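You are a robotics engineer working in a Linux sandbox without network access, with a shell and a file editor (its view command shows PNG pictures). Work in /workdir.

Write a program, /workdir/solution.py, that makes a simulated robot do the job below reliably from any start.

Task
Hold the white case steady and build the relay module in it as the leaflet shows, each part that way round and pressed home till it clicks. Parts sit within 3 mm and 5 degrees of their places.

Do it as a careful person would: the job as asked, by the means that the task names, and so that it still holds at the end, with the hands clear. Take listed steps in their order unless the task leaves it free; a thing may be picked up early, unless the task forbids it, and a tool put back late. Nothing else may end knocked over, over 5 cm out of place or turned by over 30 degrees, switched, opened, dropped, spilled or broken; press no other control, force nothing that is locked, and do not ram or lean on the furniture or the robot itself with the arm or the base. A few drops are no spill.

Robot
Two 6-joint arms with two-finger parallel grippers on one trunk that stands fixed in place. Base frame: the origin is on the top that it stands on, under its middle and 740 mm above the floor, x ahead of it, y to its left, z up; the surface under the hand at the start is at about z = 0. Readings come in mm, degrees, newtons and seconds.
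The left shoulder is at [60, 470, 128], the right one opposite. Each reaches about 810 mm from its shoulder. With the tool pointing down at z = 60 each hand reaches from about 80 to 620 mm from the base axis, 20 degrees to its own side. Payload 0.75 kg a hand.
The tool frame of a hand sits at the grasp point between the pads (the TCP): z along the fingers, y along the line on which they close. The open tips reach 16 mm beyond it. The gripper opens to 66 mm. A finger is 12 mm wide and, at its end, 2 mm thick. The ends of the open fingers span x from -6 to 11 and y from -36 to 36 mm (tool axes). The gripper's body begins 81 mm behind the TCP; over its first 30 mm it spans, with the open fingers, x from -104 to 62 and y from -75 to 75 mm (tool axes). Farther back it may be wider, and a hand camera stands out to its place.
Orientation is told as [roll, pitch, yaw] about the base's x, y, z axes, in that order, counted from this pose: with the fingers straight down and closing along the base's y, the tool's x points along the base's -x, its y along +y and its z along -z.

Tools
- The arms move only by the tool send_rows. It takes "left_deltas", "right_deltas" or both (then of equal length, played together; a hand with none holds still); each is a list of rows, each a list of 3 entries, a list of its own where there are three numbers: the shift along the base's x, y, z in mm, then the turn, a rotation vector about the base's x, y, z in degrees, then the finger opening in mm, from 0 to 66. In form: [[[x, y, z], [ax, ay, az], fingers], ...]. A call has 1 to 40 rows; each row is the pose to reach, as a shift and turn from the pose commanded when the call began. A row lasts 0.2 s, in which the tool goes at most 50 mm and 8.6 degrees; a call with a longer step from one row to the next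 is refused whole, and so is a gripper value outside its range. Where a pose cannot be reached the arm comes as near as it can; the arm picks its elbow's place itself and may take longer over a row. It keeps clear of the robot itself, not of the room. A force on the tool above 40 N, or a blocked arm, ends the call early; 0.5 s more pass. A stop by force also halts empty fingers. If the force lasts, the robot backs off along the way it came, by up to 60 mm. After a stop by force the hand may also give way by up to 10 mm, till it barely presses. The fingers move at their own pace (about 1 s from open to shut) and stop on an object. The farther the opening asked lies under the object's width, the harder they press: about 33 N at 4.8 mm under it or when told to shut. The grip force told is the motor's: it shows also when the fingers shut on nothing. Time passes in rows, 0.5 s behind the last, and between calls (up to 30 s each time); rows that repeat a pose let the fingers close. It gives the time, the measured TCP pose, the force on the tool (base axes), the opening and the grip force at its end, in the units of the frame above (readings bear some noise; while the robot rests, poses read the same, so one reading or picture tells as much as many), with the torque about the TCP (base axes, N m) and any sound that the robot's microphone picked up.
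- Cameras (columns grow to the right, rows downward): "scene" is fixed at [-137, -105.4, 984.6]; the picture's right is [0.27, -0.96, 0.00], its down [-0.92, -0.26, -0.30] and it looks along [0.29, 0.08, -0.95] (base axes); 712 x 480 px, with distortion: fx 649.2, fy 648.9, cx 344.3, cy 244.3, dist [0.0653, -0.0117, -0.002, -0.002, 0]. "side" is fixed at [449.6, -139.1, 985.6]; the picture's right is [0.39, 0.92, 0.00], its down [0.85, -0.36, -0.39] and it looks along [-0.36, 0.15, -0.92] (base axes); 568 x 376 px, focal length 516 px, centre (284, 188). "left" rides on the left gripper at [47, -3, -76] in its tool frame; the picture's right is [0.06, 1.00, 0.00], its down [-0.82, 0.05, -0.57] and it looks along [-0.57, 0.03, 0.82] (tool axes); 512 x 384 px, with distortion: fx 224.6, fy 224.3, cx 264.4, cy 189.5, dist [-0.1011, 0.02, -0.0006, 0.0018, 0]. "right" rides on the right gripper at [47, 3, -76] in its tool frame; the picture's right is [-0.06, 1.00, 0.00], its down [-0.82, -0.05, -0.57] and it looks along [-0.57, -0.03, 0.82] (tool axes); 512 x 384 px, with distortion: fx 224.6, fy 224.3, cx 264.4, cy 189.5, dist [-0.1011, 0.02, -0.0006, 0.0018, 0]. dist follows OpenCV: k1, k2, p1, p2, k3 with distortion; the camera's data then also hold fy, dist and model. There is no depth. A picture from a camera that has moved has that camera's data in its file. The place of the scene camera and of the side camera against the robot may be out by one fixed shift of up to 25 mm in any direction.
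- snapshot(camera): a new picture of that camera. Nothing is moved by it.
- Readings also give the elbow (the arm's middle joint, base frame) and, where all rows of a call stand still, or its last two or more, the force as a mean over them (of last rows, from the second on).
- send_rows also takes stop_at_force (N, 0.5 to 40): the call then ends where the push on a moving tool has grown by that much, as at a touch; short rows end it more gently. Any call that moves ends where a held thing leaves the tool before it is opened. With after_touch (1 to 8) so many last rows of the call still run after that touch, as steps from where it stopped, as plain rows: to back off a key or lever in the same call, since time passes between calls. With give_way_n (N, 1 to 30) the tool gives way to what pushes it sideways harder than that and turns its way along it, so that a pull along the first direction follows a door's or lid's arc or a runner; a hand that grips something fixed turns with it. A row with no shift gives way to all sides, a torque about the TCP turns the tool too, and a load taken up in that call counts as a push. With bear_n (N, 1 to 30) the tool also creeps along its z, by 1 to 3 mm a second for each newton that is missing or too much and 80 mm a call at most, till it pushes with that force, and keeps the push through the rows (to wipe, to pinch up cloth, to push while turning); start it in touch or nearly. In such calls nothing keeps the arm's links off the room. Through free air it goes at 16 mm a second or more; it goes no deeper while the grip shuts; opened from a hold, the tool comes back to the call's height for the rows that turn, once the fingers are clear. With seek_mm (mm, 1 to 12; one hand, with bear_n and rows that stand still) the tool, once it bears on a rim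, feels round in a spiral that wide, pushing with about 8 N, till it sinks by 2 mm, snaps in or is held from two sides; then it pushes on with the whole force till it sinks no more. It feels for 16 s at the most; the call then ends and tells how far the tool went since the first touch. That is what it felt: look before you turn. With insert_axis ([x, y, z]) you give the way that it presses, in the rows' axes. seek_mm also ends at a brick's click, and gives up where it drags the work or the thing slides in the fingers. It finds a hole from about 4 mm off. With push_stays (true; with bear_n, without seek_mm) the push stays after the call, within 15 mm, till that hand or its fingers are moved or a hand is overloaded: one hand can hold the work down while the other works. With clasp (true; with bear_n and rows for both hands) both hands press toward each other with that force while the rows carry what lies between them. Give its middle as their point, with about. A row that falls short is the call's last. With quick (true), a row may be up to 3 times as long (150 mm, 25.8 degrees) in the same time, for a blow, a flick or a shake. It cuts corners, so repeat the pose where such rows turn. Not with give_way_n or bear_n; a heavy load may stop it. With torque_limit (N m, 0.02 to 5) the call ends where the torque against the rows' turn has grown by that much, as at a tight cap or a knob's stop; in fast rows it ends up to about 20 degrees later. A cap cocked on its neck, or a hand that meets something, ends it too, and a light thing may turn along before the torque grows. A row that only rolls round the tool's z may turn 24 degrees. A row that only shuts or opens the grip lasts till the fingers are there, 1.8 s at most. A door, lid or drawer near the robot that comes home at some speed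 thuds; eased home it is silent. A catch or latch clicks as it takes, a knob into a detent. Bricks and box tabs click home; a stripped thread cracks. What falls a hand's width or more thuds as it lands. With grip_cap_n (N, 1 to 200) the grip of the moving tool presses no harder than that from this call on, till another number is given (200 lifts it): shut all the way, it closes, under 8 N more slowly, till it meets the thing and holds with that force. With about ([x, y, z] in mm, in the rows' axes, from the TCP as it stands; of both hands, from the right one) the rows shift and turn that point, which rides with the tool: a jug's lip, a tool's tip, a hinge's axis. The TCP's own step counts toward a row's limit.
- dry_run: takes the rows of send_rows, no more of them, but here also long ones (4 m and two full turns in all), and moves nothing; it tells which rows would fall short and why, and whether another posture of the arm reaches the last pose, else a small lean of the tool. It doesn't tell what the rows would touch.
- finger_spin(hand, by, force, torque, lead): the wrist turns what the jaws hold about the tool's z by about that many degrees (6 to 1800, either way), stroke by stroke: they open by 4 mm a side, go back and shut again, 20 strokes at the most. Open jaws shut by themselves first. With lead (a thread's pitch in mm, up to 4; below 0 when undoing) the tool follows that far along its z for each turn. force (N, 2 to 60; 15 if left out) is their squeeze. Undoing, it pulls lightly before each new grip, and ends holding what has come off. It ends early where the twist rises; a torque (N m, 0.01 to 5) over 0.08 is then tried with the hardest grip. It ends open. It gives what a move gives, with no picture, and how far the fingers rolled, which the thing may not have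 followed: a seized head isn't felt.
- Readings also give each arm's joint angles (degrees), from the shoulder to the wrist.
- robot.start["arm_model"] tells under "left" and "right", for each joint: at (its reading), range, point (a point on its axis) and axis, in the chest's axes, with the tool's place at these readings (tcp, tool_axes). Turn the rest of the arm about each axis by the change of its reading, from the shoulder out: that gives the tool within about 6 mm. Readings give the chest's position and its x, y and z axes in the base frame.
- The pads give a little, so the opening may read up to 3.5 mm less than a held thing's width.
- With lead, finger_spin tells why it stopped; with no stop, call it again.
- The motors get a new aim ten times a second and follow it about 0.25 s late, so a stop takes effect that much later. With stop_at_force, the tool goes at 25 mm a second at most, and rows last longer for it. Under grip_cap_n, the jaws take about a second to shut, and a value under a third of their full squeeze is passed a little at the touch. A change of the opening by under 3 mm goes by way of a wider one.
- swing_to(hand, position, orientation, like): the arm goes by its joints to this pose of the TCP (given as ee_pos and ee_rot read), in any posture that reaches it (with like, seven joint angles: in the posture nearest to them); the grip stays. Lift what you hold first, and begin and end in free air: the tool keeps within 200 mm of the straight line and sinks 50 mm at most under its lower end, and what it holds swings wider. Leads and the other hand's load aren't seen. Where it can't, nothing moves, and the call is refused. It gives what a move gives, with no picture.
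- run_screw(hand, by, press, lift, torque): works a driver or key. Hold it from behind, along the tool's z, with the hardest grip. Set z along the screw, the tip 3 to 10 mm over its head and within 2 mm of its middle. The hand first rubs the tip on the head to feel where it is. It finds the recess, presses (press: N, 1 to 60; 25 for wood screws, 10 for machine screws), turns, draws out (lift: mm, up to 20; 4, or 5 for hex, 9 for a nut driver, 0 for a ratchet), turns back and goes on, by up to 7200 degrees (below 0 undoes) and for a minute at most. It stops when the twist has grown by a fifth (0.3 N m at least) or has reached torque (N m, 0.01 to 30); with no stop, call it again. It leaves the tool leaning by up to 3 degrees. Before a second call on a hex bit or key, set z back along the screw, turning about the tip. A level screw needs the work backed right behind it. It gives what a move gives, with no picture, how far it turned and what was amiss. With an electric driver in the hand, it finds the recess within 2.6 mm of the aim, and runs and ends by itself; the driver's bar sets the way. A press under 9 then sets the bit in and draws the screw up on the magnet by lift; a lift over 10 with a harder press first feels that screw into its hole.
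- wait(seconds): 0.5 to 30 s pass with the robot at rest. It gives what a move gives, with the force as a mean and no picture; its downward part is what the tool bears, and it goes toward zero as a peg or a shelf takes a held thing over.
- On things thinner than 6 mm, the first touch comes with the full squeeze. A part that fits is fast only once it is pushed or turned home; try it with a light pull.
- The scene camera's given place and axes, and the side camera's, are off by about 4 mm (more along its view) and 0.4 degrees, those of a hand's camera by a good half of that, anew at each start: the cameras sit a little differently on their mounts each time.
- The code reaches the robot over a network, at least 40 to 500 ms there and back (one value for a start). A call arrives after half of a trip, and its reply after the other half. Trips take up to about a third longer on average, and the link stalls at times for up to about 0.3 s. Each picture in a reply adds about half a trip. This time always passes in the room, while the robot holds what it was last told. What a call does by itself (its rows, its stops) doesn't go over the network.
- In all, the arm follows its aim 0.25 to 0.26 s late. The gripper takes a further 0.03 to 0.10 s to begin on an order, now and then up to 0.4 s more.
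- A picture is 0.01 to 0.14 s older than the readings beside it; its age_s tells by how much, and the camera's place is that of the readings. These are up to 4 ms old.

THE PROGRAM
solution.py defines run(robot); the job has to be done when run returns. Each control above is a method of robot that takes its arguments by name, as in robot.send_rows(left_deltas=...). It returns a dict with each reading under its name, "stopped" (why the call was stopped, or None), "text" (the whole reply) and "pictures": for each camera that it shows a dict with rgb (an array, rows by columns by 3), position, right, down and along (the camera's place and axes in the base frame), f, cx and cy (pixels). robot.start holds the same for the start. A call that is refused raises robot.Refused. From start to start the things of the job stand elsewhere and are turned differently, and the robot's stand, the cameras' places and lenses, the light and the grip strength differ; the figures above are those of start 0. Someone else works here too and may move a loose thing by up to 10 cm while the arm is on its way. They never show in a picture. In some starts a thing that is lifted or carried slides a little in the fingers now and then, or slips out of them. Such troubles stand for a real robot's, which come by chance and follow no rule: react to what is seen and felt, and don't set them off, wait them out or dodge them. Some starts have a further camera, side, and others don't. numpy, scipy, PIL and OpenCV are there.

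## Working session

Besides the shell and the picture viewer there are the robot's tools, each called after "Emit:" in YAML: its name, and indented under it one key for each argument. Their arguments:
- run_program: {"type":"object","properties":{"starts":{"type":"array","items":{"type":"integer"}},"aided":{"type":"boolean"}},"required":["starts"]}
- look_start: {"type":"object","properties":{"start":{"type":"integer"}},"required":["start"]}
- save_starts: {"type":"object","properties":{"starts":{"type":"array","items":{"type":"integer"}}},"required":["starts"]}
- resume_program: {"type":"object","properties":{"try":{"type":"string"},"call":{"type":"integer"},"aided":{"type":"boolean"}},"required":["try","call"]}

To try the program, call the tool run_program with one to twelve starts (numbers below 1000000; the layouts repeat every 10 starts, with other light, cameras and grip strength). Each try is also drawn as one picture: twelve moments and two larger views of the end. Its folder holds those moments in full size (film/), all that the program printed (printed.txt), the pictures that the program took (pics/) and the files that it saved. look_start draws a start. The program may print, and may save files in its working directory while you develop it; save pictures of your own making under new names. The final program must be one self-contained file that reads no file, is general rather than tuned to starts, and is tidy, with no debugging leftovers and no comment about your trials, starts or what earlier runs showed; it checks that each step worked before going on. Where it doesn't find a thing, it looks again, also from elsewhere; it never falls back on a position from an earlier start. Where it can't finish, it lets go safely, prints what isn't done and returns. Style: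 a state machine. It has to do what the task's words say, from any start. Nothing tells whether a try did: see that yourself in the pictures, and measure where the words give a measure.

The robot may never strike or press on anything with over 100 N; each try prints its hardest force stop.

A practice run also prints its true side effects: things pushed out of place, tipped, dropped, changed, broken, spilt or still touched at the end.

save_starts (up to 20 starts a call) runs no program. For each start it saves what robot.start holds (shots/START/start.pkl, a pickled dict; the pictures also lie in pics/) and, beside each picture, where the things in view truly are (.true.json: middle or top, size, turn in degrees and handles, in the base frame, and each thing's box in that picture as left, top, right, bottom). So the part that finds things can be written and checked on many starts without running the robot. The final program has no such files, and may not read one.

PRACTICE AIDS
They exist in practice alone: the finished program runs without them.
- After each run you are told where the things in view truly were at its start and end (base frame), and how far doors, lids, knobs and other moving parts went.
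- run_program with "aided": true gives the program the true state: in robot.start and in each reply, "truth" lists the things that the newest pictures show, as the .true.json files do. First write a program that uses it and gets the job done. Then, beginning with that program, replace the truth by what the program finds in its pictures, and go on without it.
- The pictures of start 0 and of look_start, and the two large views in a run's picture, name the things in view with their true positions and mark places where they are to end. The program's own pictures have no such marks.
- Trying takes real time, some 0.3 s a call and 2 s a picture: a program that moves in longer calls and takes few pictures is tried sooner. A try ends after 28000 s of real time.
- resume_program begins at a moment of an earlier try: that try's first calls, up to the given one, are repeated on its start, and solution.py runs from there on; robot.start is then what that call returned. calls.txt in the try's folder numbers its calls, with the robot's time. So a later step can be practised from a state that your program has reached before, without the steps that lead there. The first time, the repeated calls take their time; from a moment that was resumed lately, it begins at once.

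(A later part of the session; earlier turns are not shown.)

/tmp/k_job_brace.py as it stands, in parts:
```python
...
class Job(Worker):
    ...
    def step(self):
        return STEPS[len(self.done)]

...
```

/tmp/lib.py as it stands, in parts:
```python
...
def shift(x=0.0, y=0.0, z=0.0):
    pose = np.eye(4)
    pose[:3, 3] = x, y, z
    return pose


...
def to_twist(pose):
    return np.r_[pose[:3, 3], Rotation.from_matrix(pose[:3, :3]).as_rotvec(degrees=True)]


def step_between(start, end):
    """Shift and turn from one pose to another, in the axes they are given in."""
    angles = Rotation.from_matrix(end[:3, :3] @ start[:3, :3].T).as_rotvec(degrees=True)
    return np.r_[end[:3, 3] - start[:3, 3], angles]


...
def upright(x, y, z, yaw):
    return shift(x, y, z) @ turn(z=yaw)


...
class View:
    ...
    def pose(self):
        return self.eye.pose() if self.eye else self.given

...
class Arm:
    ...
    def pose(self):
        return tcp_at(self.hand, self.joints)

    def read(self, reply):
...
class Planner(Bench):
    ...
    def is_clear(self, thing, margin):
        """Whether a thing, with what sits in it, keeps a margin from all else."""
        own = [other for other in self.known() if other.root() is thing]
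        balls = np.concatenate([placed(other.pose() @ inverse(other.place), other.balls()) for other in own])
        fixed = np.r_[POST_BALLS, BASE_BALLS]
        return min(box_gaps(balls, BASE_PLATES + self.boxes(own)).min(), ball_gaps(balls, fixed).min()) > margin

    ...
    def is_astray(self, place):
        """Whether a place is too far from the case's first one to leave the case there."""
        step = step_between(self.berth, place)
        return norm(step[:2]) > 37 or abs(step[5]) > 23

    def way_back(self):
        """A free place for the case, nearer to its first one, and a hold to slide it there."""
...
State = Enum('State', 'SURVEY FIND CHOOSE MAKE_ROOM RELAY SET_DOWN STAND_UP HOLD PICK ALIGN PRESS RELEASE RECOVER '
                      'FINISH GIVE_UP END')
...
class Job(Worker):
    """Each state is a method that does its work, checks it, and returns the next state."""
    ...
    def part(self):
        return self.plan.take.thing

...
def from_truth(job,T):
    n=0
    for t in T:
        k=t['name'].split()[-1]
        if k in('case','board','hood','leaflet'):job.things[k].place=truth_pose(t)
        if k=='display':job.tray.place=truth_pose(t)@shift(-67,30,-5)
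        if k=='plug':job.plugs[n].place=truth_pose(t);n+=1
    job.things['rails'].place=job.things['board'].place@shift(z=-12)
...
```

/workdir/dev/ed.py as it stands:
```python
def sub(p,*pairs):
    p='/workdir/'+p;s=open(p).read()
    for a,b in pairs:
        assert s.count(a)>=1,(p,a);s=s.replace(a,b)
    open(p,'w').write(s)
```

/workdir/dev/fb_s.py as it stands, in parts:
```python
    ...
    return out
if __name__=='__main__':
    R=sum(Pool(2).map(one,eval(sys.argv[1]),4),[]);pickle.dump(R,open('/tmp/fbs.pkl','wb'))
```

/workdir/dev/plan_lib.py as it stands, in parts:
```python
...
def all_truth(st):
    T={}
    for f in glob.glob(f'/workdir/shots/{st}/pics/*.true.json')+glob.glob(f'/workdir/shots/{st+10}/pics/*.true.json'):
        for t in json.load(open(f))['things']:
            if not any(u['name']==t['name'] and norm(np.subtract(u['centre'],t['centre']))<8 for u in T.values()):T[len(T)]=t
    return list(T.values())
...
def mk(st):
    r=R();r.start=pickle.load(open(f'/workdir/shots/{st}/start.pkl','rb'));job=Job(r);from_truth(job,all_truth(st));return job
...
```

Emit:
run_program:
  starts: [110,111,112,113,114,115,116,117,118,119]
  aided: false

```text
start 110: the program ran to its end; ended at 1036 s after 761 calls; force stops 0; side effects: none; picture: runs/059_start110/film.png
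truly, at the start (base frame, mm): white module case middle [167.0, 38.0, 7.0], turned -64.0 degrees; green relay board middle [55.0, 281.0, 28.0], turned -89.0 degrees; orange relay middle [203.0, -155.0, 21.0], turned -76.0 degrees; blue relay middle [226.0, -248.0, 21.0], turned -76.0 degrees; blue relay middle [215.0, -201.0, 21.0], turned -76.0 degrees; orange relay middle [238.0, -295.0, 21.0], turned -76.0 degrees; silver converter module middle [155.0, -208.0, 20.0], turned -76.0 degrees; red radio module middle [144.0, -165.0, 22.0], turned -76.0 degrees; yellow fuse middle [164.0, -245.0, 19.0], turned -76.0 degrees; grey module hood middle [224.0, 262.0, 24.0], turned -103.0 degrees; black display middle [178.0, -303.0, 15.0], turned -76.0 degrees; green terminal plug middle [-67.0, -113.0, 7.0], turned -80.0 degrees; green terminal plug middle [64.0, -202.0, 7.0], turned -64.0 degrees; green terminal plug middle [-2.0, -259.0, 7.0], turned 53.0 degrees; green terminal plug middle [-30.0, -343.0, 7.0], turned 121.0 degrees; leaflet middle [384.0, 120.0, 133.0], turned -90.0 degrees
truly, at the end (base frame, mm): white module case middle [173.0, 1.0, 7.0], turned -74.0 degrees; green relay board middle [173.0, 1.0, 24.0], turned -74.0 degrees; orange relay middle [156.0, 61.0, 28.0], turned -75.0 degrees; blue relay middle [165.0, 29.0, 28.0], turned -74.0 degrees; blue relay middle [160.0, 45.0, 28.0], turned -74.0 degrees; orange relay middle [169.0, 12.0, 28.0], turned -74.0 degrees; silver converter module middle [180.0, -25.0, 27.0], turned -74.0 degrees; red radio module middle [185.0, -43.0, 29.0], turned -74.0 degrees; yellow fuse middle [190.0, -60.0, 26.0], turned -74.0 degrees; grey module hood middle [173.0, 1.0, 34.0], turned -74.0 degrees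; black display middle [183.0, -34.0, 61.0], turned -74.0 degrees; green terminal plug middle [229.0, -21.0, 22.0], turned 106.0 degrees; green terminal plug middle [137.0, -47.0, 22.0], turned -74.0 degrees; green terminal plug middle [117.0, 22.0, 22.0], turned -75.0 degrees; green terminal plug middle [208.0, 49.0, 22.0], turned 106.0 degrees; leaflet middle [384.0, 120.0, 133.0], turned -90.0 degrees
The module is built.

start 111: the program ran to its end; ended at 1035 s after 775 calls; force stops 0; side effects: none; picture: runs/059_start111/film.png
truly, at the start (base frame, mm): white module case middle [111.0, 19.0, 7.0], turned -93.0 degrees; green relay board middle [9.0, 252.0, 28.0], turned -63.0 degrees; orange relay middle [268.0, -165.0, 21.0], turned -114.0 degrees; blue relay middle [230.0, -253.0, 21.0], turned -114.0 degrees; blue relay middle [249.0, -209.0, 21.0], turned -114.0 degrees; orange relay middle [210.0, -297.0, 21.0], turned -114.0 degrees; silver converter module middle [197.0, -178.0, 20.0], turned -114.0 degrees; red radio module middle [215.0, -138.0, 22.0], turned -114.0 degrees; yellow fuse middle [182.0, -213.0, 19.0], turned -114.0 degrees; grey module hood middle [244.0, 174.0, 24.0], turned -58.0 degrees; black display middle [158.0, -268.0, 15.0], turned -114.0 degrees; green terminal plug middle [90.0, -140.0, 7.0], turned -64.0 degrees; green terminal plug middle [62.0, -232.0, 7.0], turned -96.0 degrees; green terminal plug middle [-9.0, -142.0, 7.0], turned 118.0 degrees; green terminal plug middle [65.0, -286.0, 7.0], turned 66.0 degrees; leaflet middle [455.0, -50.0, 133.0], turned -87.0 degrees
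truly, at the end (base frame, mm): white module case middle [142.0, 3.0, 7.0], turned -83.0 degrees; green relay board middle [142.0, 3.0, 24.0], turned -83.0 degrees; orange relay middle [134.0, 66.0, 28.0], turned -83.0 degrees; blue relay middle [139.0, 32.0, 28.0], turned -82.0 degrees; blue relay middle [137.0, 49.0, 28.0], turned -83.0 degrees; orange relay middle [141.0, 15.0, 28.0], turned -83.0 degrees; silver converter module middle [146.0, -23.0, 27.0], turned -82.0 degrees; red radio module middle [148.0, -42.0, 29.0], turned -83.0 degrees; yellow fuse middle [150.0, -59.0, 26.0], turned -83.0 degrees; grey module hood middle [142.0, 3.0, 34.0], turned -83.0 degrees; black display middle [147.0, -32.0, 61.0], turned -83.0 degrees; green terminal plug middle [194.0, -27.0, 22.0], turned 97.0 degrees; green terminal plug middle [185.0, 46.0, 22.0], turned 98.0 degrees; green terminal plug middle [90.0, 33.0, 22.0], turned -84.0 degrees; green terminal plug middle [100.0, -38.0, 22.0], turned -83.0 degrees; parts holder middle [211.0, -218.0, 6.0], turned -113.0 degrees
ALIGN: the plug 1 has slid in the fingers
The module is built.

start 112: the program ran to its end; ended at 1194 s after 726 calls; force stops 0; side effects: none; picture: runs/059_start112/film.png
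truly, at the start (base frame, mm): white module case middle [181.0, 22.0, 7.0], turned -56.0 degrees; green relay board middle [48.0, 278.0, 28.0], turned -118.0 degrees; orange relay middle [315.0, -244.0, 21.0], turned -125.0 degrees; blue relay middle [261.0, -323.0, 21.0], turned -125.0 degrees; blue relay middle [288.0, -283.0, 21.0], turned -125.0 degrees; orange relay middle [233.0, -362.0, 21.0], turned -125.0 degrees; silver converter module middle [243.0, -243.0, 20.0], turned -125.0 degrees; red radio module middle [268.0, -206.0, 22.0], turned -125.0 degrees; yellow fuse middle [222.0, -274.0, 19.0], turned -125.0 degrees; grey module hood middle [224.0, 274.0, 24.0], turned -69.0 degrees; black display middle [187.0, -323.0, 15.0], turned -125.0 degrees; green terminal plug middle [102.0, -156.0, 7.0], turned -121.0 degrees; green terminal plug middle [33.0, -155.0, 7.0], turned -121.0 degrees; green terminal plug middle [66.0, -216.0, 7.0], turned 101.0 degrees; green terminal plug middle [56.0, -278.0, 7.0], turned 55.0 degrees; leaflet middle [465.0, 107.0, 133.0], turned -106.0 degrees
truly, at the end (base frame, mm): white module case middle [188.0, 18.0, 7.0], turned -59.0 degrees; green relay board middle [188.0, 18.0, 24.0], turned -59.0 degrees; orange relay middle [156.0, 73.0, 28.0], turned -59.0 degrees; blue relay middle [173.0, 43.0, 28.0], turned -60.0 degrees; blue relay middle [164.0, 58.0, 28.0], turned -59.0 degrees; orange relay middle [181.0, 29.0, 28.0], turned -59.0 degrees; silver converter module middle [201.0, -5.0, 27.0], turned -59.0 degrees; red radio module middle [211.0, -21.0, 29.0], turned -59.0 degrees; yellow fuse middle [220.0, -36.0, 26.0], turned -59.0 degrees; grey module hood middle [188.0, 18.0, 34.0], turned -59.0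 degrees; black display middle [206.0, -12.0, 61.0], turned -59.0 degrees; green terminal plug middle [165.0, -38.0, 22.0], turned -58.0 degrees; green terminal plug middle [128.0, 25.0, 22.0], turned -59.0 degrees; green terminal plug middle [247.0, 12.0, 22.0], turned 120.0 degrees; green terminal plug middle [210.0, 74.0, 22.0], turned 121.0 degrees; parts holder middle [248.0, -289.0, 6.0], turned -125.0 degrees
The module is built.

start 113: the program ran to its end; ended at 1100 s after 1080 calls; force stops 0; side effects: none; picture: runs/059_start113/film.png
truly, at the start (base frame, mm): white module case middle [194.0, 22.0, 7.0], turned -101.0 degrees; green relay board middle [45.0, 249.0, 28.0], turned -95.0 degrees; orange relay middle [246.0, -148.0, 21.0], turned -68.0 degrees; blue relay middle [282.0, -238.0, 21.0], turned -68.0 degrees; blue relay middle [264.0, -193.0, 21.0], turned -68.0 degrees; orange relay middle [300.0, -282.0, 21.0], turned -68.0 degrees; silver converter module middle [205.0, -208.0, 20.0], turned -68.0 degrees; red radio module middle [189.0, -167.0, 22.0], turned -68.0 degrees; yellow fuse middle [220.0, -243.0, 19.0], turned -68.0 degrees; grey module hood middle [197.0, 290.0, 24.0], turned -122.0 degrees; black display middle [242.0, -299.0, 15.0], turned -68.0 degrees; green terminal plug middle [96.0, -48.0, 7.0], turned -71.0 degrees; green terminal plug middle [64.0, -191.0, 7.0], turned -108.0 degrees; green terminal plug middle [26.0, -252.0, 7.0], turned 74.0 degrees; green terminal plug middle [122.0, -367.0, 7.0], turned 80.0 degrees; leaflet middle [491.0, 94.0, 133.0], turned -93.0 degrees
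truly, at the end (base frame, mm): white module case middle [193.0, 21.0, 7.0], turned -111.0 degrees; green relay board middle [193.0, 21.0, 24.0], turned -111.0 degrees; orange relay middle [215.0, 79.0, 28.0], turned -111.0 degrees; blue relay middle [203.0, 48.0, 28.0], turned -111.0 degrees; blue relay middle [209.0, 64.0, 28.0], turned -111.0 degrees; orange relay middle [197.0, 32.0, 28.0], turned -111.0 degrees; silver converter module middle [183.0, -4.0, 27.0], turned -111.0 degrees; red radio module middle [176.0, -22.0, 29.0], turned -111.0 degrees; yellow fuse middle [171.0, -38.0, 26.0], turned -111.0 degrees; grey module hood middle [193.0, 21.0, 34.0], turned -111.0 degrees; black display middle [180.0, -13.0, 61.0], turned -111.0 degrees; green terminal plug middle [224.0, -30.0, 22.0], turned 69.0 degrees; green terminal plug middle [161.0, 71.0, 22.0], turned -111.0 degrees; green terminal plug middle [135.0, 4.0, 22.0], turned -111.0 degrees; green terminal plug middle [250.0, 37.0, 22.0], turned 69.0 degrees; parts holder middle [248.0, -227.0, 6.0], turned -69.0 degrees
PRESS: the plug 1 would not line up
RELAY: the plug 3 has moved
The module is built.

start 114: the program ran to its end; ended at 1117 s after 760 calls; force stops 0; side effects: none; picture: runs/059_start114/film.png
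truly, at the start (base frame, mm): white module case middle [156.0, 26.0, 7.0], turned -56.0 degrees; green relay board middle [-6.0, 260.0, 28.0], turned -69.0 degrees; orange relay middle [210.0, -179.0, 21.0], turned -79.0 degrees; blue relay middle [228.0, -273.0, 21.0], turned -79.0 degrees; blue relay middle [219.0, -226.0, 21.0], turned -79.0 degrees; orange relay middle [237.0, -320.0, 21.0], turned -79.0 degrees; silver converter module middle [158.0, -230.0, 20.0], turned -79.0 degrees; red radio module middle [150.0, -186.0, 22.0], turned -79.0 degrees; yellow fuse middle [165.0, -267.0, 19.0], turned -79.0 degrees; grey module hood middle [216.0, 321.0, 24.0], turned -109.0 degrees; black display middle [177.0, -326.0, 15.0], turned -79.0 degrees; green terminal plug middle [-14.0, -90.0, 7.0], turned -114.0 degrees; green terminal plug middle [20.0, -154.0, 7.0], turned -116.0 degrees; green terminal plug middle [-40.0, -235.0, 7.0], turned 71.0 degrees; green terminal plug middle [8.0, -229.0, 7.0], turned 117.0 degrees; leaflet middle [420.0, 60.0, 133.0], turned -97.0 degrees
truly, at the end (base frame, mm): white module case middle [184.0, 10.0, 7.0], turned -73.0 degrees; green relay board middle [184.0, 10.0, 24.0], turned -73.0 degrees; orange relay middle [166.0, 70.0, 28.0], turned -73.0 degrees; blue relay middle [175.0, 38.0, 28.0], turned -73.0 degrees; blue relay middle [171.0, 54.0, 28.0], turned -74.0 degrees; orange relay middle [180.0, 21.0, 28.0], turned -73.0 degrees; silver converter module middle [192.0, -16.0, 27.0], turned -73.0 degrees; red radio module middle [197.0, -34.0, 29.0], turned -73.0 degrees; yellow fuse middle [202.0, -50.0, 26.0], turned -73.0 degrees; grey module hood middle [184.0, 10.0, 34.0], turned -73.0 degrees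; black display middle [195.0, -25.0, 61.0], turned -73.0 degrees; green terminal plug middle [219.0, 59.0, 22.0], turned 107.0 degrees; green terminal plug middle [128.0, 31.0, 22.0], turned -74.0 degrees; green terminal plug middle [149.0, -38.0, 22.0], turned -72.0 degrees; green terminal plug middle [241.0, -11.0, 22.0], turned 105.0 degrees; parts holder middle [193.0, -257.0, 6.0], turned -80.0 degrees
The module is built.

start 115: the program ran to its end; ended at 1084 s after 699 calls; force stops 0; side effects: none; picture: runs/059_start115/film.png
truly, at the start (base frame, mm): white module case middle [142.0, 18.0, 7.0], turned -109.0 degrees; green relay board middle [17.0, 268.0, 28.0], turned -78.0 degrees; orange relay middle [209.0, -173.0, 21.0], turned -99.0 degrees; blue relay middle [195.0, -268.0, 21.0], turned -99.0 degrees; blue relay middle [202.0, -220.0, 21.0], turned -99.0 degrees; orange relay middle [187.0, -315.0, 21.0], turned -99.0 degrees; silver converter module middle [144.0, -203.0, 20.0], turned -99.0 degrees; red radio module middle [151.0, -160.0, 22.0], turned -99.0 degrees; yellow fuse middle [138.0, -241.0, 19.0], turned -99.0 degrees; grey module hood middle [150.0, 275.0, 24.0], turned -103.0 degrees; black display middle [129.0, -300.0, 15.0], turned -99.0 degrees; green terminal plug middle [-26.0, -162.0, 7.0], turned -80.0 degrees; green terminal plug middle [17.0, -161.0, 7.0], turned -89.0 degrees; green terminal plug middle [-23.0, -214.0, 7.0], turned 75.0 degrees; green terminal plug middle [25.0, -211.0, 7.0], turned 109.0 degrees; leaflet middle [388.0, 60.0, 133.0], turned -82.0 degrees
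truly, at the end (base frame, mm): white module case middle [157.0, 49.0, 7.0], turned -111.0 degrees; green relay board middle [157.0, 49.0, 24.0], turned -111.0 degrees; orange relay middle [179.0, 108.0, 28.0], turned -111.0 degrees; blue relay middle [167.0, 76.0, 28.0], turned -111.0 degrees; blue relay middle [173.0, 92.0, 28.0], turned -111.0 degrees; orange relay middle [161.0, 60.0, 28.0], turned -111.0 degrees; silver converter module middle [147.0, 24.0, 27.0], turned -111.0 degrees; red radio module middle [140.0, 6.0, 29.0], turned -111.0 degrees; yellow fuse middle [134.0, -9.0, 26.0], turned -111.0 degrees; grey module hood middle [157.0, 49.0, 34.0], turned -111.0 degrees; black display middle [144.0, 16.0, 61.0], turned -111.0 degrees; green terminal plug middle [125.0, 100.0, 22.0], turned -111.0 degrees; green terminal plug middle [99.0, 33.0, 22.0], turned -111.0 degrees; green terminal plug middle [214.0, 66.0, 22.0], turned 70.0 degrees; green terminal plug middle [188.0, -2.0, 22.0], turned 69.0 degrees; parts holder middle [173.0, -241.0, 6.0], turned -99.0 degrees
The module is built.

start 116: the program ran to its end; ended at 1236 s after 733 calls; force stops 0; side effects: none; picture: runs/059_start116/film.png
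truly, at the start (base frame, mm): white module case middle [187.0, 30.0, 7.0], turned -67.0 degrees; green relay board middle [-15.0, 231.0, 28.0], turned -110.0 degrees; orange relay middle [266.0, -163.0, 21.0], turned -88.0 degrees; blue relay middle [269.0, -259.0, 21.0], turned -88.0 degrees; blue relay middle [267.0, -211.0, 21.0], turned -88.0 degrees; orange relay middle [270.0, -307.0, 21.0], turned -88.0 degrees; silver converter module middle [207.0, -205.0, 20.0], turned -88.0 degrees; red radio module middle [206.0, -161.0, 22.0], turned -88.0 degrees; yellow fuse middle [208.0, -243.0, 19.0], turned -88.0 degrees; grey module hood middle [196.0, 259.0, 24.0], turned -121.0 degrees; black display middle [210.0, -303.0, 15.0], turned -88.0 degrees; green terminal plug middle [89.0, -126.0, 7.0], turned -95.0 degrees; green terminal plug middle [42.0, -226.0, 7.0], turned -57.0 degrees; green terminal plug middle [7.0, -300.0, 7.0], turned 81.0 degrees; green terminal plug middle [-43.0, -245.0, 7.0], turned 82.0 degrees; leaflet middle [445.0, -12.0, 133.0], turned -97.0 degrees
truly, at the end (base frame, mm): white module case middle [185.0, 23.0, 7.0], turned -68.0 degrees; green relay board middle [185.0, 23.0, 24.0], turned -68.0 degrees; orange relay middle [161.0, 82.0, 28.0], turned -68.0 degrees; blue relay middle [173.0, 50.0, 28.0], turned -68.0 degrees; blue relay middle [167.0, 66.0, 28.0], turned -68.0 degrees; orange relay middle [180.0, 34.0, 28.0], turned -68.0 degrees; silver converter module middle [195.0, -2.0, 27.0], turned -68.0 degrees; red radio module middle [201.0, -20.0, 29.0], turned -68.0 degrees; yellow fuse middle [208.0, -35.0, 26.0], turned -68.0 degrees; grey module hood middle [185.0, 23.0, 34.0], turned -68.0 degrees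; black display middle [198.0, -10.0, 61.0], turned -68.0 degrees; green terminal plug middle [243.0, 8.0, 22.0], turned 111.0 degrees; green terminal plug middle [127.0, 39.0, 22.0], turned -70.0 degrees; green terminal plug middle [154.0, -28.0, 22.0], turned -67.0 degrees; green terminal plug middle [215.0, 75.0, 22.0], turned 112.0 degrees; parts holder middle [237.0, -240.0, 6.0], turned -89.0 degrees
The module is built.

start 117: the program ran to its end; ended at 1516 s after 945 calls; force stops 0; side effects: none; picture: runs/059_start117/film.png
truly, at the start (base frame, mm): white module case middle [186.0, 52.0, 7.0], turned -104.0 degrees; green relay board middle [55.0, 269.0, 28.0], turned -105.0 degrees; orange relay middle [228.0, -158.0, 21.0], turned -93.0 degrees; blue relay middle [223.0, -254.0, 21.0], turned -93.0 degrees; blue relay middle [225.0, -206.0, 21.0], turned -93.0 degrees; orange relay middle [220.0, -302.0, 21.0], turned -93.0 degrees; silver converter module middle [166.0, -195.0, 20.0], turned -93.0 degrees; red radio module middle [168.0, -151.0, 22.0], turned -93.0 degrees; yellow fuse middle [164.0, -233.0, 19.0], turned -93.0 degrees; grey module hood middle [215.0, 304.0, 24.0], turned -112.0 degrees; black display middle [161.0, -293.0, 15.0], turned -93.0 degrees; green terminal plug middle [73.0, -49.0, 7.0], turned -82.0 degrees; green terminal plug middle [55.0, -133.0, 7.0], turned -63.0 degrees; green terminal plug middle [72.0, -283.0, 7.0], turned 78.0 degrees; green terminal plug middle [69.0, -201.0, 7.0], turned 122.0 degrees; leaflet middle [431.0, 11.0, 133.0], turned -105.0 degrees
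truly, at the end (base frame, mm): white module case middle [183.0, 44.0, 7.0], turned -104.0 degrees; green relay board middle [183.0, 44.0, 24.0], turned -104.0 degrees; grey module hood middle [183.0, 44.0, 34.0], turned -105.0 degrees; black display middle [174.0, 9.0, 61.0], turned -105.0 degrees; green terminal plug middle [238.0, 67.0, 22.0], turned 75.0 degrees; green terminal plug middle [146.0, 91.0, 22.0], turned -105.0 degrees; green terminal plug middle [128.0, 21.0, 22.0], turned -104.0 degrees; green terminal plug middle [220.0, -3.0, 22.0], turned 75.0 degrees; parts holder middle [197.0, -227.0, 6.0], turned -93.0 degrees; plate rest middle [55.0, 269.0, 6.0], turned -105.0 degrees; carton of rail clips middle [520.0, 455.0, 28.0], turned -86.0 degrees; leaflet middle [431.0, 11.0, 133.0], turned -105.0 degrees; carton of type plates middle [530.0, -395.0, 25.0], turned -95.0 degrees
MAKE_ROOM: the plug 4 is not where it was
The module is built.

start 118: the program ran to its end; ended at 994 s after 854 calls; force stops 0; side effects: none; picture: runs/059_start118/film.png
truly, at the start (base frame, mm): white module case middle [174.0, -5.0, 7.0], turned -90.0 degrees; green relay board middle [61.0, 297.0, 28.0], turned -71.0 degrees; orange relay middle [262.0, -177.0, 21.0], turned -87.0 degrees; blue relay middle [268.0, -272.0, 21.0], turned -87.0 degrees; blue relay middle [265.0, -224.0, 21.0], turned -87.0 degrees; orange relay middle [271.0, -320.0, 21.0], turned -87.0 degrees; silver converter module middle [204.0, -220.0, 20.0], turned -87.0 degrees; red radio module middle [202.0, -176.0, 22.0], turned -87.0 degrees; yellow fuse middle [207.0, -258.0, 19.0], turned -87.0 degrees; grey module hood middle [193.0, 270.0, 24.0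], turned -103.0 degrees; black display middle [210.0, -318.0, 15.0], turned -87.0 degrees; green terminal plug middle [-9.0, -127.0, 7.0], turned -65.0 degrees; green terminal plug middle [79.0, -178.0, 7.0], turned -126.0 degrees; green terminal plug middle [18.0, -224.0, 7.0], turned 79.0 degrees; green terminal plug middle [4.0, -292.0, 7.0], turned 78.0 degrees; leaflet middle [486.0, 7.0, 133.0], turned -79.0 degrees
truly, at the end (base frame, mm): white module case middle [190.0, -12.0, 7.0], turned -102.0 degrees; green relay board middle [190.0, -12.0, 24.0], turned -102.0 degrees; orange relay middle [202.0, 50.0, 28.0], turned -102.0 degrees; blue relay middle [195.0, 16.0, 28.0], turned -102.0 degrees; blue relay middle [199.0, 33.0, 28.0], turned -102.0 degrees; orange relay middle [192.0, 0.0, 28.0], turned -102.0 degrees; silver converter module middle [184.0, -38.0, 27.0], turned -102.0 degrees; red radio module middle [180.0, -57.0, 29.0], turned -102.0 degrees; yellow fuse middle [177.0, -74.0, 26.0], turned -102.0 degrees; grey module hood middle [190.0, -12.0, 34.0], turned -101.0 degrees; black display middle [183.0, -47.0, 61.0], turned -101.0 degrees; green terminal plug middle [244.0, 14.0, 22.0], turned 78.0 degrees; green terminal plug middle [150.0, 33.0, 22.0], turned -102.0 degrees; green terminal plug middle [136.0, -37.0, 22.0], turned -101.0 degrees; green terminal plug middle [229.0, -57.0, 22.0], turned 78.0 degrees; parts holder middle [239.0, -251.0, 6.0], turned -87.0 degrees
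The module is built.

start 119: the program ran to its end; ended at 1327 s after 818 calls; force stops 0; side effects: none; picture: runs/059_start119/film.png
truly, at the start (base frame, mm): white module case middle [162.0, 31.0, 7.0], turned -122.0 degrees; green relay board middle [50.0, 249.0, 28.0], turned -98.0 degrees; orange relay middle [267.0, -208.0, 21.0], turned -99.0 degrees; blue relay middle [251.0, -302.0, 21.0], turned -99.0 degrees; blue relay middle [259.0, -255.0, 21.0], turned -99.0 degrees; orange relay middle [244.0, -350.0, 21.0], turned -99.0 degrees; silver converter module middle [201.0, -237.0, 20.0], turned -99.0 degrees; red radio module middle [208.0, -194.0, 22.0], turned -99.0 degrees; yellow fuse middle [195.0, -275.0, 19.0], turned -99.0 degrees; grey module hood middle [276.0, 300.0, 24.0], turned -79.0 degrees; black display middle [185.0, -334.0, 15.0], turned -99.0 degrees; green terminal plug middle [93.0, -120.0, 7.0], turned -98.0 degrees; green terminal plug middle [153.0, -136.0, 7.0], turned -73.0 degrees; green terminal plug middle [123.0, -206.0, 7.0], turned 103.0 degrees; green terminal plug middle [90.0, -254.0, 7.0], turned 70.0 degrees; leaflet middle [511.0, 85.0, 133.0], turned -87.0 degrees
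truly, at the end (base frame, mm): white module case middle [179.0, 98.0, 7.0], turned -119.0 degrees; green relay board middle [179.0, 98.0, 24.0], turned -119.0 degrees; orange relay middle [209.0, 153.0, 28.0], turned -119.0 degrees; blue relay middle [193.0, 123.0, 28.0], turned -119.0 degrees; blue relay middle [201.0, 138.0, 28.0], turned -118.0 degrees; orange relay middle [185.0, 108.0, 29.0], turned -119.0 degrees; silver converter module middle [166.0, 74.0, 27.0], turned -119.0 degrees; red radio module middle [157.0, 57.0, 29.0], turned -119.0 degrees; yellow fuse middle [149.0, 42.0, 26.0], turned -119.0 degrees; grey module hood middle [179.0, 98.0, 34.0], turned -119.0 degrees; black display middle [162.0, 66.0, 61.0], turned -119.0 degrees; green terminal plug middle [155.0, 152.0, 22.0], turned -119.0 degrees; green terminal plug middle [120.0, 89.0, 22.0], turned -119.0 degrees; green terminal plug middle [204.0, 42.0, 22.0], turned 61.0 degrees; green terminal plug middle [238.0, 106.0, 22.0], turned 62.0 degrees; parts holder middle [226.0, -280.0, 6.0], turned -100.0 degrees
HOLD: the case is not where it was
The module is built.
```

```bash
cd /workdir; cp solution.py old/final_14.py; ls runs/059_start110 runs/059_start110/film; cat dev/plan_test.py dev/plan_lib.py
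```

```text
runs/059_start110:
calls.txt
film
film.png
pics
printed.txt
solution.py

runs/059_start110/film:
00_0s.png
01_43s.png
02_94s.png
03_139s.png
04_194s.png
05_268s.png
06_334s.png
07_460s.png
08_635s.png
09_783s.png
10_924s.png
11_1036s.png
exec(open('plan_lib.py').read())
def may(arm,pose,op):
    B=placed(pose,hand_balls(op));a=np.linalg.norm(B[:,:2]-shoulder(arm.hand)[:2],axis=1)-104;b=B[:,2]-79
    return (np.hypot(np.maximum(a,0),np.maximum(b,0))-B[:,3]).min()>10 and ball_gaps(B,POST_BALLS[:2]).min()>12
Arm.may_reach=may;Job.clear_hands=lambda j:setattr(j,"hold",None)
for st in eval(sys.argv[1]):
    job=mk(st);out=[];t0=time.time();job.berth=job.case.pose().copy()
    while len(job.done)<14:
        try:s=Job.__dict__['on_choose'].__closure__[0].cell_contents(job)
        except Trouble as t:out.append(str(t));break
        if s is State.MAKE_ROOM:out.append(f'ROOM{job.target[1].thing.name[:4]} {step_between(job.berth if job.target[1].thing is job.case else job.target[1].thing.place,job.target[0])[[0,1,5]].round()} {job.target[1].hand} {job.target[1].score:.0f}');job.target[1].thing.place=job.target[0];job.slides+=1;job.hold=None
        elif s is State.RELAY:p,h,pl=job.target;out.append(f'R{"h" if h else to_twist(pl)[[0,1,5]].round()}{p.score:.0f}');p.thing.put(h,pl);job.relays+=1;job.hold=None
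        else:
            P=job.plan;out.append((f'{job.step.name[:3]} {P.score:.0f}' if job.step.kind in('plug','board','hood') or P.score<9 else '')+(f'[{desc(P.take.grasp)} {desc(P.hold.grasp)} e{reachable(P.take.hand,job.case.pose()@job.step.home@P.take.grasp)[2]:.0f}]' if job.step.is_sideways else '')+('' if P.hold is job.hold else 'H'));job.hold=P.hold;job.part.put(job.case,job.step.home);job.done[job.step.name]=job.part;job.link.clicks+=1;job.pops_before[job.step.name]=0;job.slides=job.relays=0
    print(st,' '.join(out),f'{time.time()-t0:.0f}s',flush=True)
import pickle,glob,json,time,sys
exec(open('/tmp/lib.py').read())
def all_truth(st):
    T={}
    for f in glob.glob(f'/workdir/shots/{st}/pics/*.true.json')+glob.glob(f'/workdir/shots/{st+10}/pics/*.true.json'):
        for t in json.load(open(f))['things']:
            if not any(u['name']==t['name'] and norm(np.subtract(u['centre'],t['centre']))<8 for u in T.values()):T[len(T)]=t
    return list(T.values())
class R:pass
def desc(G):
    return f"y{yaw_of(G@FINGERS_DOWN):.0f}p{np.degrees(np.arcsin(G[:3,2]@(turn(z=yaw_of(G@FINGERS_DOWN))[:3,0])))*-1:.0f}" if G is not None else '-'
def mk(st):
    r=R();r.start=pickle.load(open(f'/workdir/shots/{st}/start.pkl','rb'));job=Job(r);from_truth(job,all_truth(st));return job
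def plan_all(job,first=10,last=14):
    out=[];sc=[]
    for k,step in enumerate(STEPS[:last]):
        if k<first:job.things[step.name].put(job.case,step.home);continue
        parts=[job.things[step.name]] if step.name in job.things else [t for t in job.plugs if t.host is None]
        takes=sorted([o for p in parts for o in job.takes(step,p)],key=lambda o:-o.score);holds=job.holds(step)
        P=job.paired(takes,holds);sc.append(P.score)
        if P.take:out.append(f"{P.score:.0f}({P.take.score:.0f},{P.hold.score:.0f},{ball_gaps(P.take.balls,P.hold.balls).min():.0f}) {desc(P.take.grasp)} H{desc(P.hold.grasp)}@{P.hold.grasp[0,3]-step.home[0,3]:.0f}")
        else:out.append(f'none({len(takes)},{len(holds)})')
        (P.take.thing if P.take else parts[0]).put(job.case,step.home)
    return sc,' | '.join(out)
```

View /workdir/runs/059_start119/film.png

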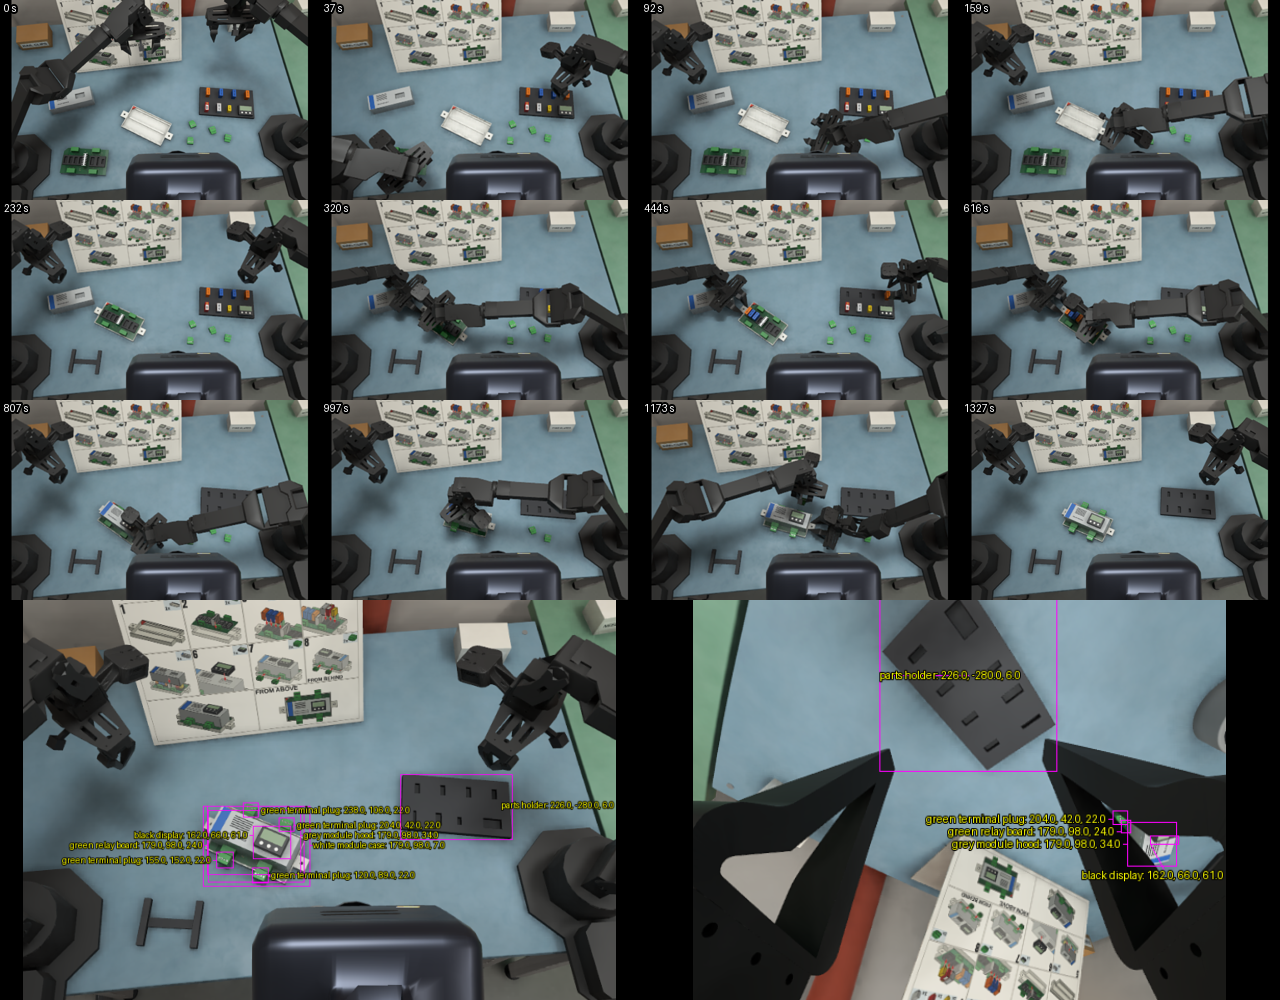

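```bash
cd /workdir/dev && cat > plan_rand.py <<'E'
exec(open('plan_test.py').read().split('for st in eval')[0])
def layout(seed):
    g=np.random.default_rng(seed);U=g.uniform
    while True:
        job=mk(0);T=job.things
        if seed<0:return job
        for t in T.values():
            if t.host is None:t.place=None
        def put(t,xs,ys,yaws,margin,z=0):
            for _ in range(60):
                t.place=upright(U(*xs),U(*ys),z,U(*yaws))
                if t.kind=='leaflet' or job.is_clear(t,margin):return True
            return False
        ok=put(T['leaflet'],(395,520),(-50,125),(-108,-72),0) and put(job.case,(105,200),(-15,58),(-125,-55),10) and put(job.tray,(165,258),(-292,-215),(-125,-58),10) and put(T['board'],(-20,68),(225,300),(-125,-55),10,12) and put(T['hood'],(145,282),(170,325),(-125,-55),10)
        for k,p in enumerate(job.plugs):ok=ok and put(p,(-70,155),((-200,-45),(-260,-120),(-300,-140),(-370,-200))[k],(-127,-53) if k<2 else (53,127),12)
        if ok:T['rails'].place=T['board'].place@shift(z=-12);return job
def simulate(job):
    out=[];job.berth=job.case.pose().copy();low=16
    while len(job.done)<14:
        try:s=Job.__dict__['on_choose'].__closure__[0].cell_contents(job)
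        except Trouble as t:out.append('FAIL '+str(t));low=0;break
        if s is State.MAKE_ROOM:out.append(f'ROOM{job.target[1].thing.name[:4]}{step_between(job.berth if job.target[1].thing is job.case else job.target[1].thing.place,job.target[0])[[0,1,5]].round().astype(int).tolist()}{job.target[1].score:.0f}'.replace(' ',''));job.target[1].thing.place=job.target[0];job.slides+=1;job.hold=None
        elif s is State.RELAY:p,h,pl=job.target;out.append(f'R{"h" if h else "t"}{p.score:.0f}');p.thing.put(h,pl);job.relays+=1;job.hold=None
        else:
            P=job.plan;low=min(low,P.score)
            if P.score<5:out.append(f'{job.step.name[:3]}{P.score:.1f}')
            job.hold=P.hold;job.part.put(job.case,job.step.home);job.done[job.step.name]=job.part;job.link.clicks+=1;job.pops_before[job.step.name]=0;job.slides=job.relays=0
    if low and job.is_astray(job.case.pose()):out.append('BACK '+('ok' if job.way_back() else 'FAIL'))
    return low,out
if __name__=='__main__':
    for seed in eval(sys.argv[1]):
        t0=time.time();job=layout(seed);c=to_twist(job.case.place)[[0,1,5]].round().astype(int).tolist()
        low,out=simulate(job);print(seed,c,f'{low:.1f}',' '.join(out),f'{time.time()-t0:.0f}s',flush=True)
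E
python - <<'E'
exec(open('plan_lib.py').read())
for st in range(10):
    j=mk(st);print(st,[(k[:2],*to_twist(j.things[k].place)[[0,1,5]].round().astype(int).tolist()) for k in('tray','leaflet')],[round(min(m for m in range(0,60) if not j.is_clear(t,m) or m==59)) for t in [j.case,j.tray,j.things['hood']]+j.plugs])
E
export OMP_NUM_THREADS=1 OPENBLAS_NUM_THREADS=1; (timeout 520 python plan_rand.py "range(0,80,2)" > /tmp/r0 2>&1 &); timeout 520 python plan_rand.py "range(1,80,2)" > /tmp/r1 2>&1; sort -n /tmp/r0 /tmp/r1
```

```text
0 [('tr', 191, -231, -76), ('le', 384, 120, -90)] [45, 47, 20, 59, 47, 57, 38]
1 [('tr', 213, -219, -114), ('le', 455, -50, -87)] [13, 42, 43, 43, 28, 59, 28]
2 [('tr', 250, -285, -125), ('le', 465, 107, -106)] [59, 54, 50, 36, 36, 33, 33]
3 [('tr', 245, -226, -68), ('le', 491, 94, -93)] [23, 56, 41, 22, 46, 46, 0]
4 [('tr', 194, -255, -79), ('le', 420, 60, -97)] [47, 45, 57, 28, 39, 17, 16]
5 [('tr', 169, -239, -99), ('le', 388, 60, -82)] [32, 37, 32, 15, 15, 17, 17]
6 [('tr', 238, -235, -88), ('le', 445, -12, -97)] [56, 30, 54, 59, 52, 41, 41]
7 [('tr', 194, -228, -93), ('le', 431, 11, -105)] [45, 28, 59, 22, 43, 50, 43]
8 [('tr', 236, -250, -87), ('le', 486, 7, -79)] [44, 45, 28, 59, 46, 46, 46]
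9 [('tr', 225, -273, -99), ('le', 511, 85, -87)] [32, 30, 59, 31, 30, 30, 28]
                    ^^^^^^^^
                    ^^^^^^^^
            ~~~~~~~~^^^^^
            ~~~~~~~~^^^^^
    job.hold=P.hold;job.part.put(job.case,job.step.home);job.done[job.step.name]=job.part;job.link.clicks+=1;job.pops_before[job.step.name]=0;job.slides=job.relays=0
    job.hold=P.hold;job.part.put(job.case,job.step.home);job.done[job.step.name]=job.part;job.link.clicks+=1;job.pops_before[job.step.name]=0;job.slides=job.relays=0
    low,out=simulate(job);print(seed,c,f'{low:.1f}',' '.join(out),f'{time.time()-t0:.0f}s',flush=True)
    low,out=simulate(job);print(seed,c,f'{low:.1f}',' '.join(out),f'{time.time()-t0:.0f}s',flush=True)
  File "/workdir/dev/plan_rand.py", line 27, in simulate
  File "/workdir/dev/plan_rand.py", line 27, in simulate
  File "/workdir/dev/plan_rand.py", line 33, in <module>
  File "/workdir/dev/plan_rand.py", line 33, in <module>
  File "<string>", line 2453, in part
  File "<string>", line 2453, in part
AttributeError: 'NoneType' object has no attribute 'thing'
AttributeError: 'NoneType' object has no attribute 'thing'
Traceback (most recent call last):
Traceback (most recent call last):
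```

```bash
cd /workdir/dev && python - <<'E'
from ed import sub
sub('dev/plan_lib.py',("from_truth(job,all_truth(st));return job","from_truth(job,all_truth(st))\n    for a in job.arms.values():a.mount=np.eye(4)\n    return job"))
E
export OMP_NUM_THREADS=1 OPENBLAS_NUM_THREADS=1; (timeout 520 python plan_rand.py "range(0,80,2)" > /tmp/r0 2>&1 &); timeout 520 python plan_rand.py "range(1,80,2)" > /tmp/r1 2>&1; sort -n /tmp/r0 /tmp/r1
```

```text
0 [107, 44, -61] 5.3 ROOMcase[74,-43,-19]16 Rh14 Rh16 9s
1 [195, 8, -95] 6.8 ROOMcase[16,-29,0]15 Rt16 Rh16 Rh16 ROOMcase[-18,0,19]15 Rh16 9s
2 [114, 29, -74] 5.9 ROOMcase[68,0,-19]15 Rh16 Rh16 9s
3 [160, -8, -95] 6.8 ROOMcase[29,-16,19]15 Rh15 Rh16 9s
4 [181, -2, -64] 6.8 ROOMcase[0,0,-10]11 Rh16 Rh16 3s
5 [132, -11, -98] 7.0 ROOMcase[0,0,10]15 ROOMcase[43,25,10]15 Rh16 Rh16 8s
6 [141, 57, -81] 6.3 ROOMcase[0,0,-10]12 ROOMcase[43,-25,-19]15 Rh16 Rh16 ROOMplug[-14,64,0]15 8s
7 [126, 7, -64] 5.0 ROOMcase[50,0,-10]16 Rh14 Rh16 6s
8 [180, 49, -98] 6.3 ROOMcase[16,-29,0]15 Rh16 Rh16 ROOMplug[3,65,0]15 8s
9 [179, 37, -61] 5.6 Rh16 Rh16 ROOMcase[0,-33,-10]16 ROOMplug[-2,-65,0]16 5s
10 [170, 46, -95] 6.8 ROOMcase[16,-29,0]15 Rh16 Rh16 ROOMplug[2,65,0]15 8s
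11 [164, 12, -89] 6.9 Rt16 ROOMcase[18,0,0]16 Rh5 Rh15 8s
12 [122, 11, -109] 5.8 ROOMcase[16,-29,0]16 ROOMcase[43,25,0]16 Rh16 Rh16 Rh16 10s
13 [163, -15, -61] 6.8 ROOMcase[33,0,-19]16 Rh16 Rh16 9s
14 [187, 32, -87] 6.8 ROOMcase[0,-18,-10]15 Rh16 Rh16 4s
15 [173, 10, -93] 6.7 ROOMcase[18,0,-10]15 Rh16 Rh16 Rh16 4s
16 [188, 47, -122] 7.1 ROOMcase[0,-33,19]15 Rh16 Rh16 Rh16 7s
17 [140, 1, -98] 6.4 Rt13 ROOMcase[50,0,19]15 Rh16 Rh16 ROOMplug[-6,65,0]15 11s
18 [113, 56, -86] 8.8 ROOMcase[0,0,10]12 ROOMcase[74,-43,-19]15 Rh16 Rh16 Rh16 11s
19 [111, 8, -75] 0.4 boa0.4 ROOMcase[0,0,-10]11 ROOMcase[68,0,-19]15 Rh16 Rh16 7s
20 [155, 15, -120] 5.4 ROOMcase[50,0,19]16 Rh16 ROOMcase[0,33,-19]16 Rh15 Rh15 18s
21 [113, 31, -56] 5.6 ROOMcase[59,-34,-10]16 Rh6 Rh16 8s
22 [167, 19, -56] 5.4 ROOMcase[16,-9,-19]16 Rh3 Rh16 11s
23 [116, 33, -65] 5.5 ROOMcase[59,-34,0]16 Rh16 Rh16 8s
24 [153, 26, -85] 7.2 ROOMcase[29,-16,-10]16 Rh16 Rh16 7s
25 [140, -15, -111] 4.2 boa4.2 ROOMcase[74,43,19]16 Rh16 Rh16 ROOMcase[0,0,-19]3 14s
26 [173, 44, -87] 5.6 ROOMcase[29,-16,-10]16 Rh15 Rh16 9s
27 [136, 53, -70] 5.2 ROOMcase[43,-25,-19]16 Rh16 Rh16 9s
28 [108, -11, -102] 3.5 boa3.5 ROOMcase[68,0,0]16 Rh16 Rh16 Rh16 7s
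29 [130, -6, -124] 5.1 ROOMcase[50,0,10]16 Rh16 Rh16 Rh16 8s
30 [161, 42, -64] 5.8 ROOMcase[16,-29,-10]16 Rh16 Rh16 9s
31 [150, 34, -122] 3.3 Rt7 ROOMcase[29,-16,10]16 fro3.3 Rh16 Rh16 7s
32 [136, 35, -57] 6.4 ROOMcase[43,-25,-19]16 Rh16 Rh16 8s
33 [129, 28, -100] 7.1 ROOMcase[29,-16,-10]15 ROOMcase[33,0,10]16 Rh16 Rh16 ROOMplug[-30,58,0]15 7s
34 [167, 20, -70] 6.8 ROOMcase[0,-18,-19]15 Rh3 Rh14 8s
35 [195, -8, -125] 4.6 boa4.6 ROOMcase[-33,0,10]15 ROOMcase[16,9,0]16 Rh16 Rh16 Rh16 10s
36 [143, 35, -89] 8.0 ROOMcase[33,0,-19]15 Rh16 Rh16 6s
37 [172, 8, -93] 7.0 ROOMcase[16,-29,-10]15 Rh14 ROOMcase[0,33,0]16 Rh16 5s
38 [165, 53, -122] 6.9 ROOMcase[0,0,10]16 ROOMcase[16,-29,19]15 Rh16 Rh16 Rh16 6s
39 [134, 27, -70] 5.9 Rt16 ROOMcase[43,-25,0]16 Rh16 Rh16 7s
40 [111, 35, -60] 7.3 ROOMcase[74,-43,-10]16 Rh16 Rh16 8s
41 [184, 47, -101] 6.9 ROOMcase[0,-33,0]15 Rh15 Rh16 7s
42 [171, -8, -57] 6.8 ROOMcase[18,0,-19]16 Rh15 ROOMplug[-24,61,0]15 5s
43 [185, 28, -109] 4.1 ROOMcase[9,-16,-10]15 ROOMcase[0,0,0]16 Rh16 fro4.1 Rh16 Rh16 17s
44 [197, -3, -65] 5.9 ROOMcase[0,-18,0]15 ROOMcase[-18,0,-10]15 Rh16 Rh16 ROOMplug[-14,64,0]15 5s
45 [182, 22, -70] 6.8 Rt13 Rh7 Rh16 ROOMcase[0,-33,-19]15 5s
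46 [164, 53, -119] 3.9 ROOMcase[16,-29,-10]15 ROOMcase[16,-9,19]13 fro3.9 Rh15 Rh16 9s
47 [124, 48, -89] 5.1 ROOMcase[50,0,-19]15 Rh15 Rh16 7s
48 [171, 33, -65] 6.9 ROOMcase[0,0,10]14 Rh7 Rh15 ROOMcase[0,-33,-10]16 5s
49 [164, 33, -124] 4.6 ROOMcase[0,-33,-10]15 ROOMcase[9,16,19]16 Rh16 fro4.6 Rh16 Rh16 12s
50 [197, 2, -80] 6.8 Rh15 Rh16 2s
51 [182, 38, -95] 5.5 ROOMcase[0,0,-19]3 Rh16 Rh16 5s
52 [143, -14, -108] 4.6 boa4.6 ROOMcase[33,0,19]15 Rh16 Rh16 8s
53 [194, -7, -78] 6.8 Rh16 ROOMcase[-33,0,0]15 Rh16 4s
54 [160, -9, -93] 5.9 Rt13 ROOMcase[18,0,-10]15 ROOMplug[-34,29,0]15 Rh16 Rh16 8s
55 [127, 21, -72] 5.6 ROOMcase[16,-9,19]15 ROOMcase[50,0,-19]15 Rh15 Rh16 10s
56 [174, 25, -109] 5.5 ROOMcase[-18,0,10]15 ROOMcase[0,18,-10]16 Rh16 Rh16 ROOMplug[-4,-65,0]16 6s
57 [137, 14, -114] 5.5 ROOMcase[33,0,0]16 Rh16 Rh16 Rh16 7s
58 [134, -5, -88] 6.4 Rt14 ROOMcase[43,25,0]16 Rh15 Rh16 6s
59 [141, -1, -114] 5.5 Rt14 ROOMcase[33,0,0]16 Rh16 Rh16 ROOMplug[-18,62,0]14 6s
60 [199, 48, -86] 6.8 ROOMcase[-33,0,-19]15 Rh16 Rh16 10s
61 [172, 17, -55] 6.8 ROOMcase[9,-16,-19]16 Rh16 Rh16 9s
62 [132, 36, -60] 6.4 ROOMcase[59,-34,-10]16 Rh16 Rh16 ROOMplug[-15,63,0]15 11s
63 [153, 0, -113] 6.0 ROOMcase[29,16,10]16 Rh16 Rh16 Rh16 8s
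64 [199, 31, -114] 5.5 ROOMcase[16,-9,19]15 Rh16 ROOMcase[0,18,0]16 Rh15 17s
65 [127, 54, -83] 5.0 ROOMcase[0,0,-10]12 ROOMcase[59,-34,-19]15 Rh16 Rh16 7s
66 [164, 19, -66] 5.5 ROOMcase[0,0,10]14 Rh3 Rh16 ROOMcase[0,-33,-19]16 6s
67 [133, 29, -95] 5.3 ROOMcase[0,0,10]15 ROOMcase[43,-25,19]15 Rh16 Rh16 ROOMplug[-44,48,0]16 8s
68 [164, 56, -77] 5.2 ROOMcase[25,-43,0]16 Rh13 9s
69 [175, 20, -68] 6.8 ROOMcase[9,-16,-10]16 Rh16 Rh16 11s
70 [197, 39, -93] 6.9 Rt3 Rh16 Rh16 ROOMcase[0,-18,-10]15 ROOMplug[-26,59,0]15 4s
71 [165, 0, -122] 7.3 Rt13 ROOMcase[16,9,10]16 Rh16 Rh16 Rh16 9s
72 [159, -11, -105] 7.1 ROOMcase[0,0,10]16 ROOMcase[29,16,10]16 Rh16 Rh16 5s
73 [199, 1, -123] 8.0 ROOMcase[16,9,19]16 Rh16 Rh16 Rh16 ROOMplug[-23,-61,0]16 10s
74 [169, 26, -88] 6.8 ROOMcase[16,-29,10]16 Rh16 Rh16 7s
75 [170, 53, -72] 6.5 ROOMcase[0,-50,0]16 Rh7 Rh16 ROOMplug[30,58,0]15 10s
76 [173, -9, -103] 6.9 ROOMcase[9,-16,0]15 Rh16 Rh16 ROOMcase[9,16,0]16 Rh16 4s
77 [137, 8, -98] 6.6 ROOMcase[0,0,-10]15 ROOMcase[33,0,10]15 Rh16 Rh16 ROOMplug[-47,45,0]15 7s
78 [185, 12, -85] 5.7 ROOMcase[9,-16,10]16 Rh16 Rh16 8s
79 [150, 12, -118] 8.2 ROOMcase[33,0,10]16 Rh16 Rh16 Rh16 8s
```

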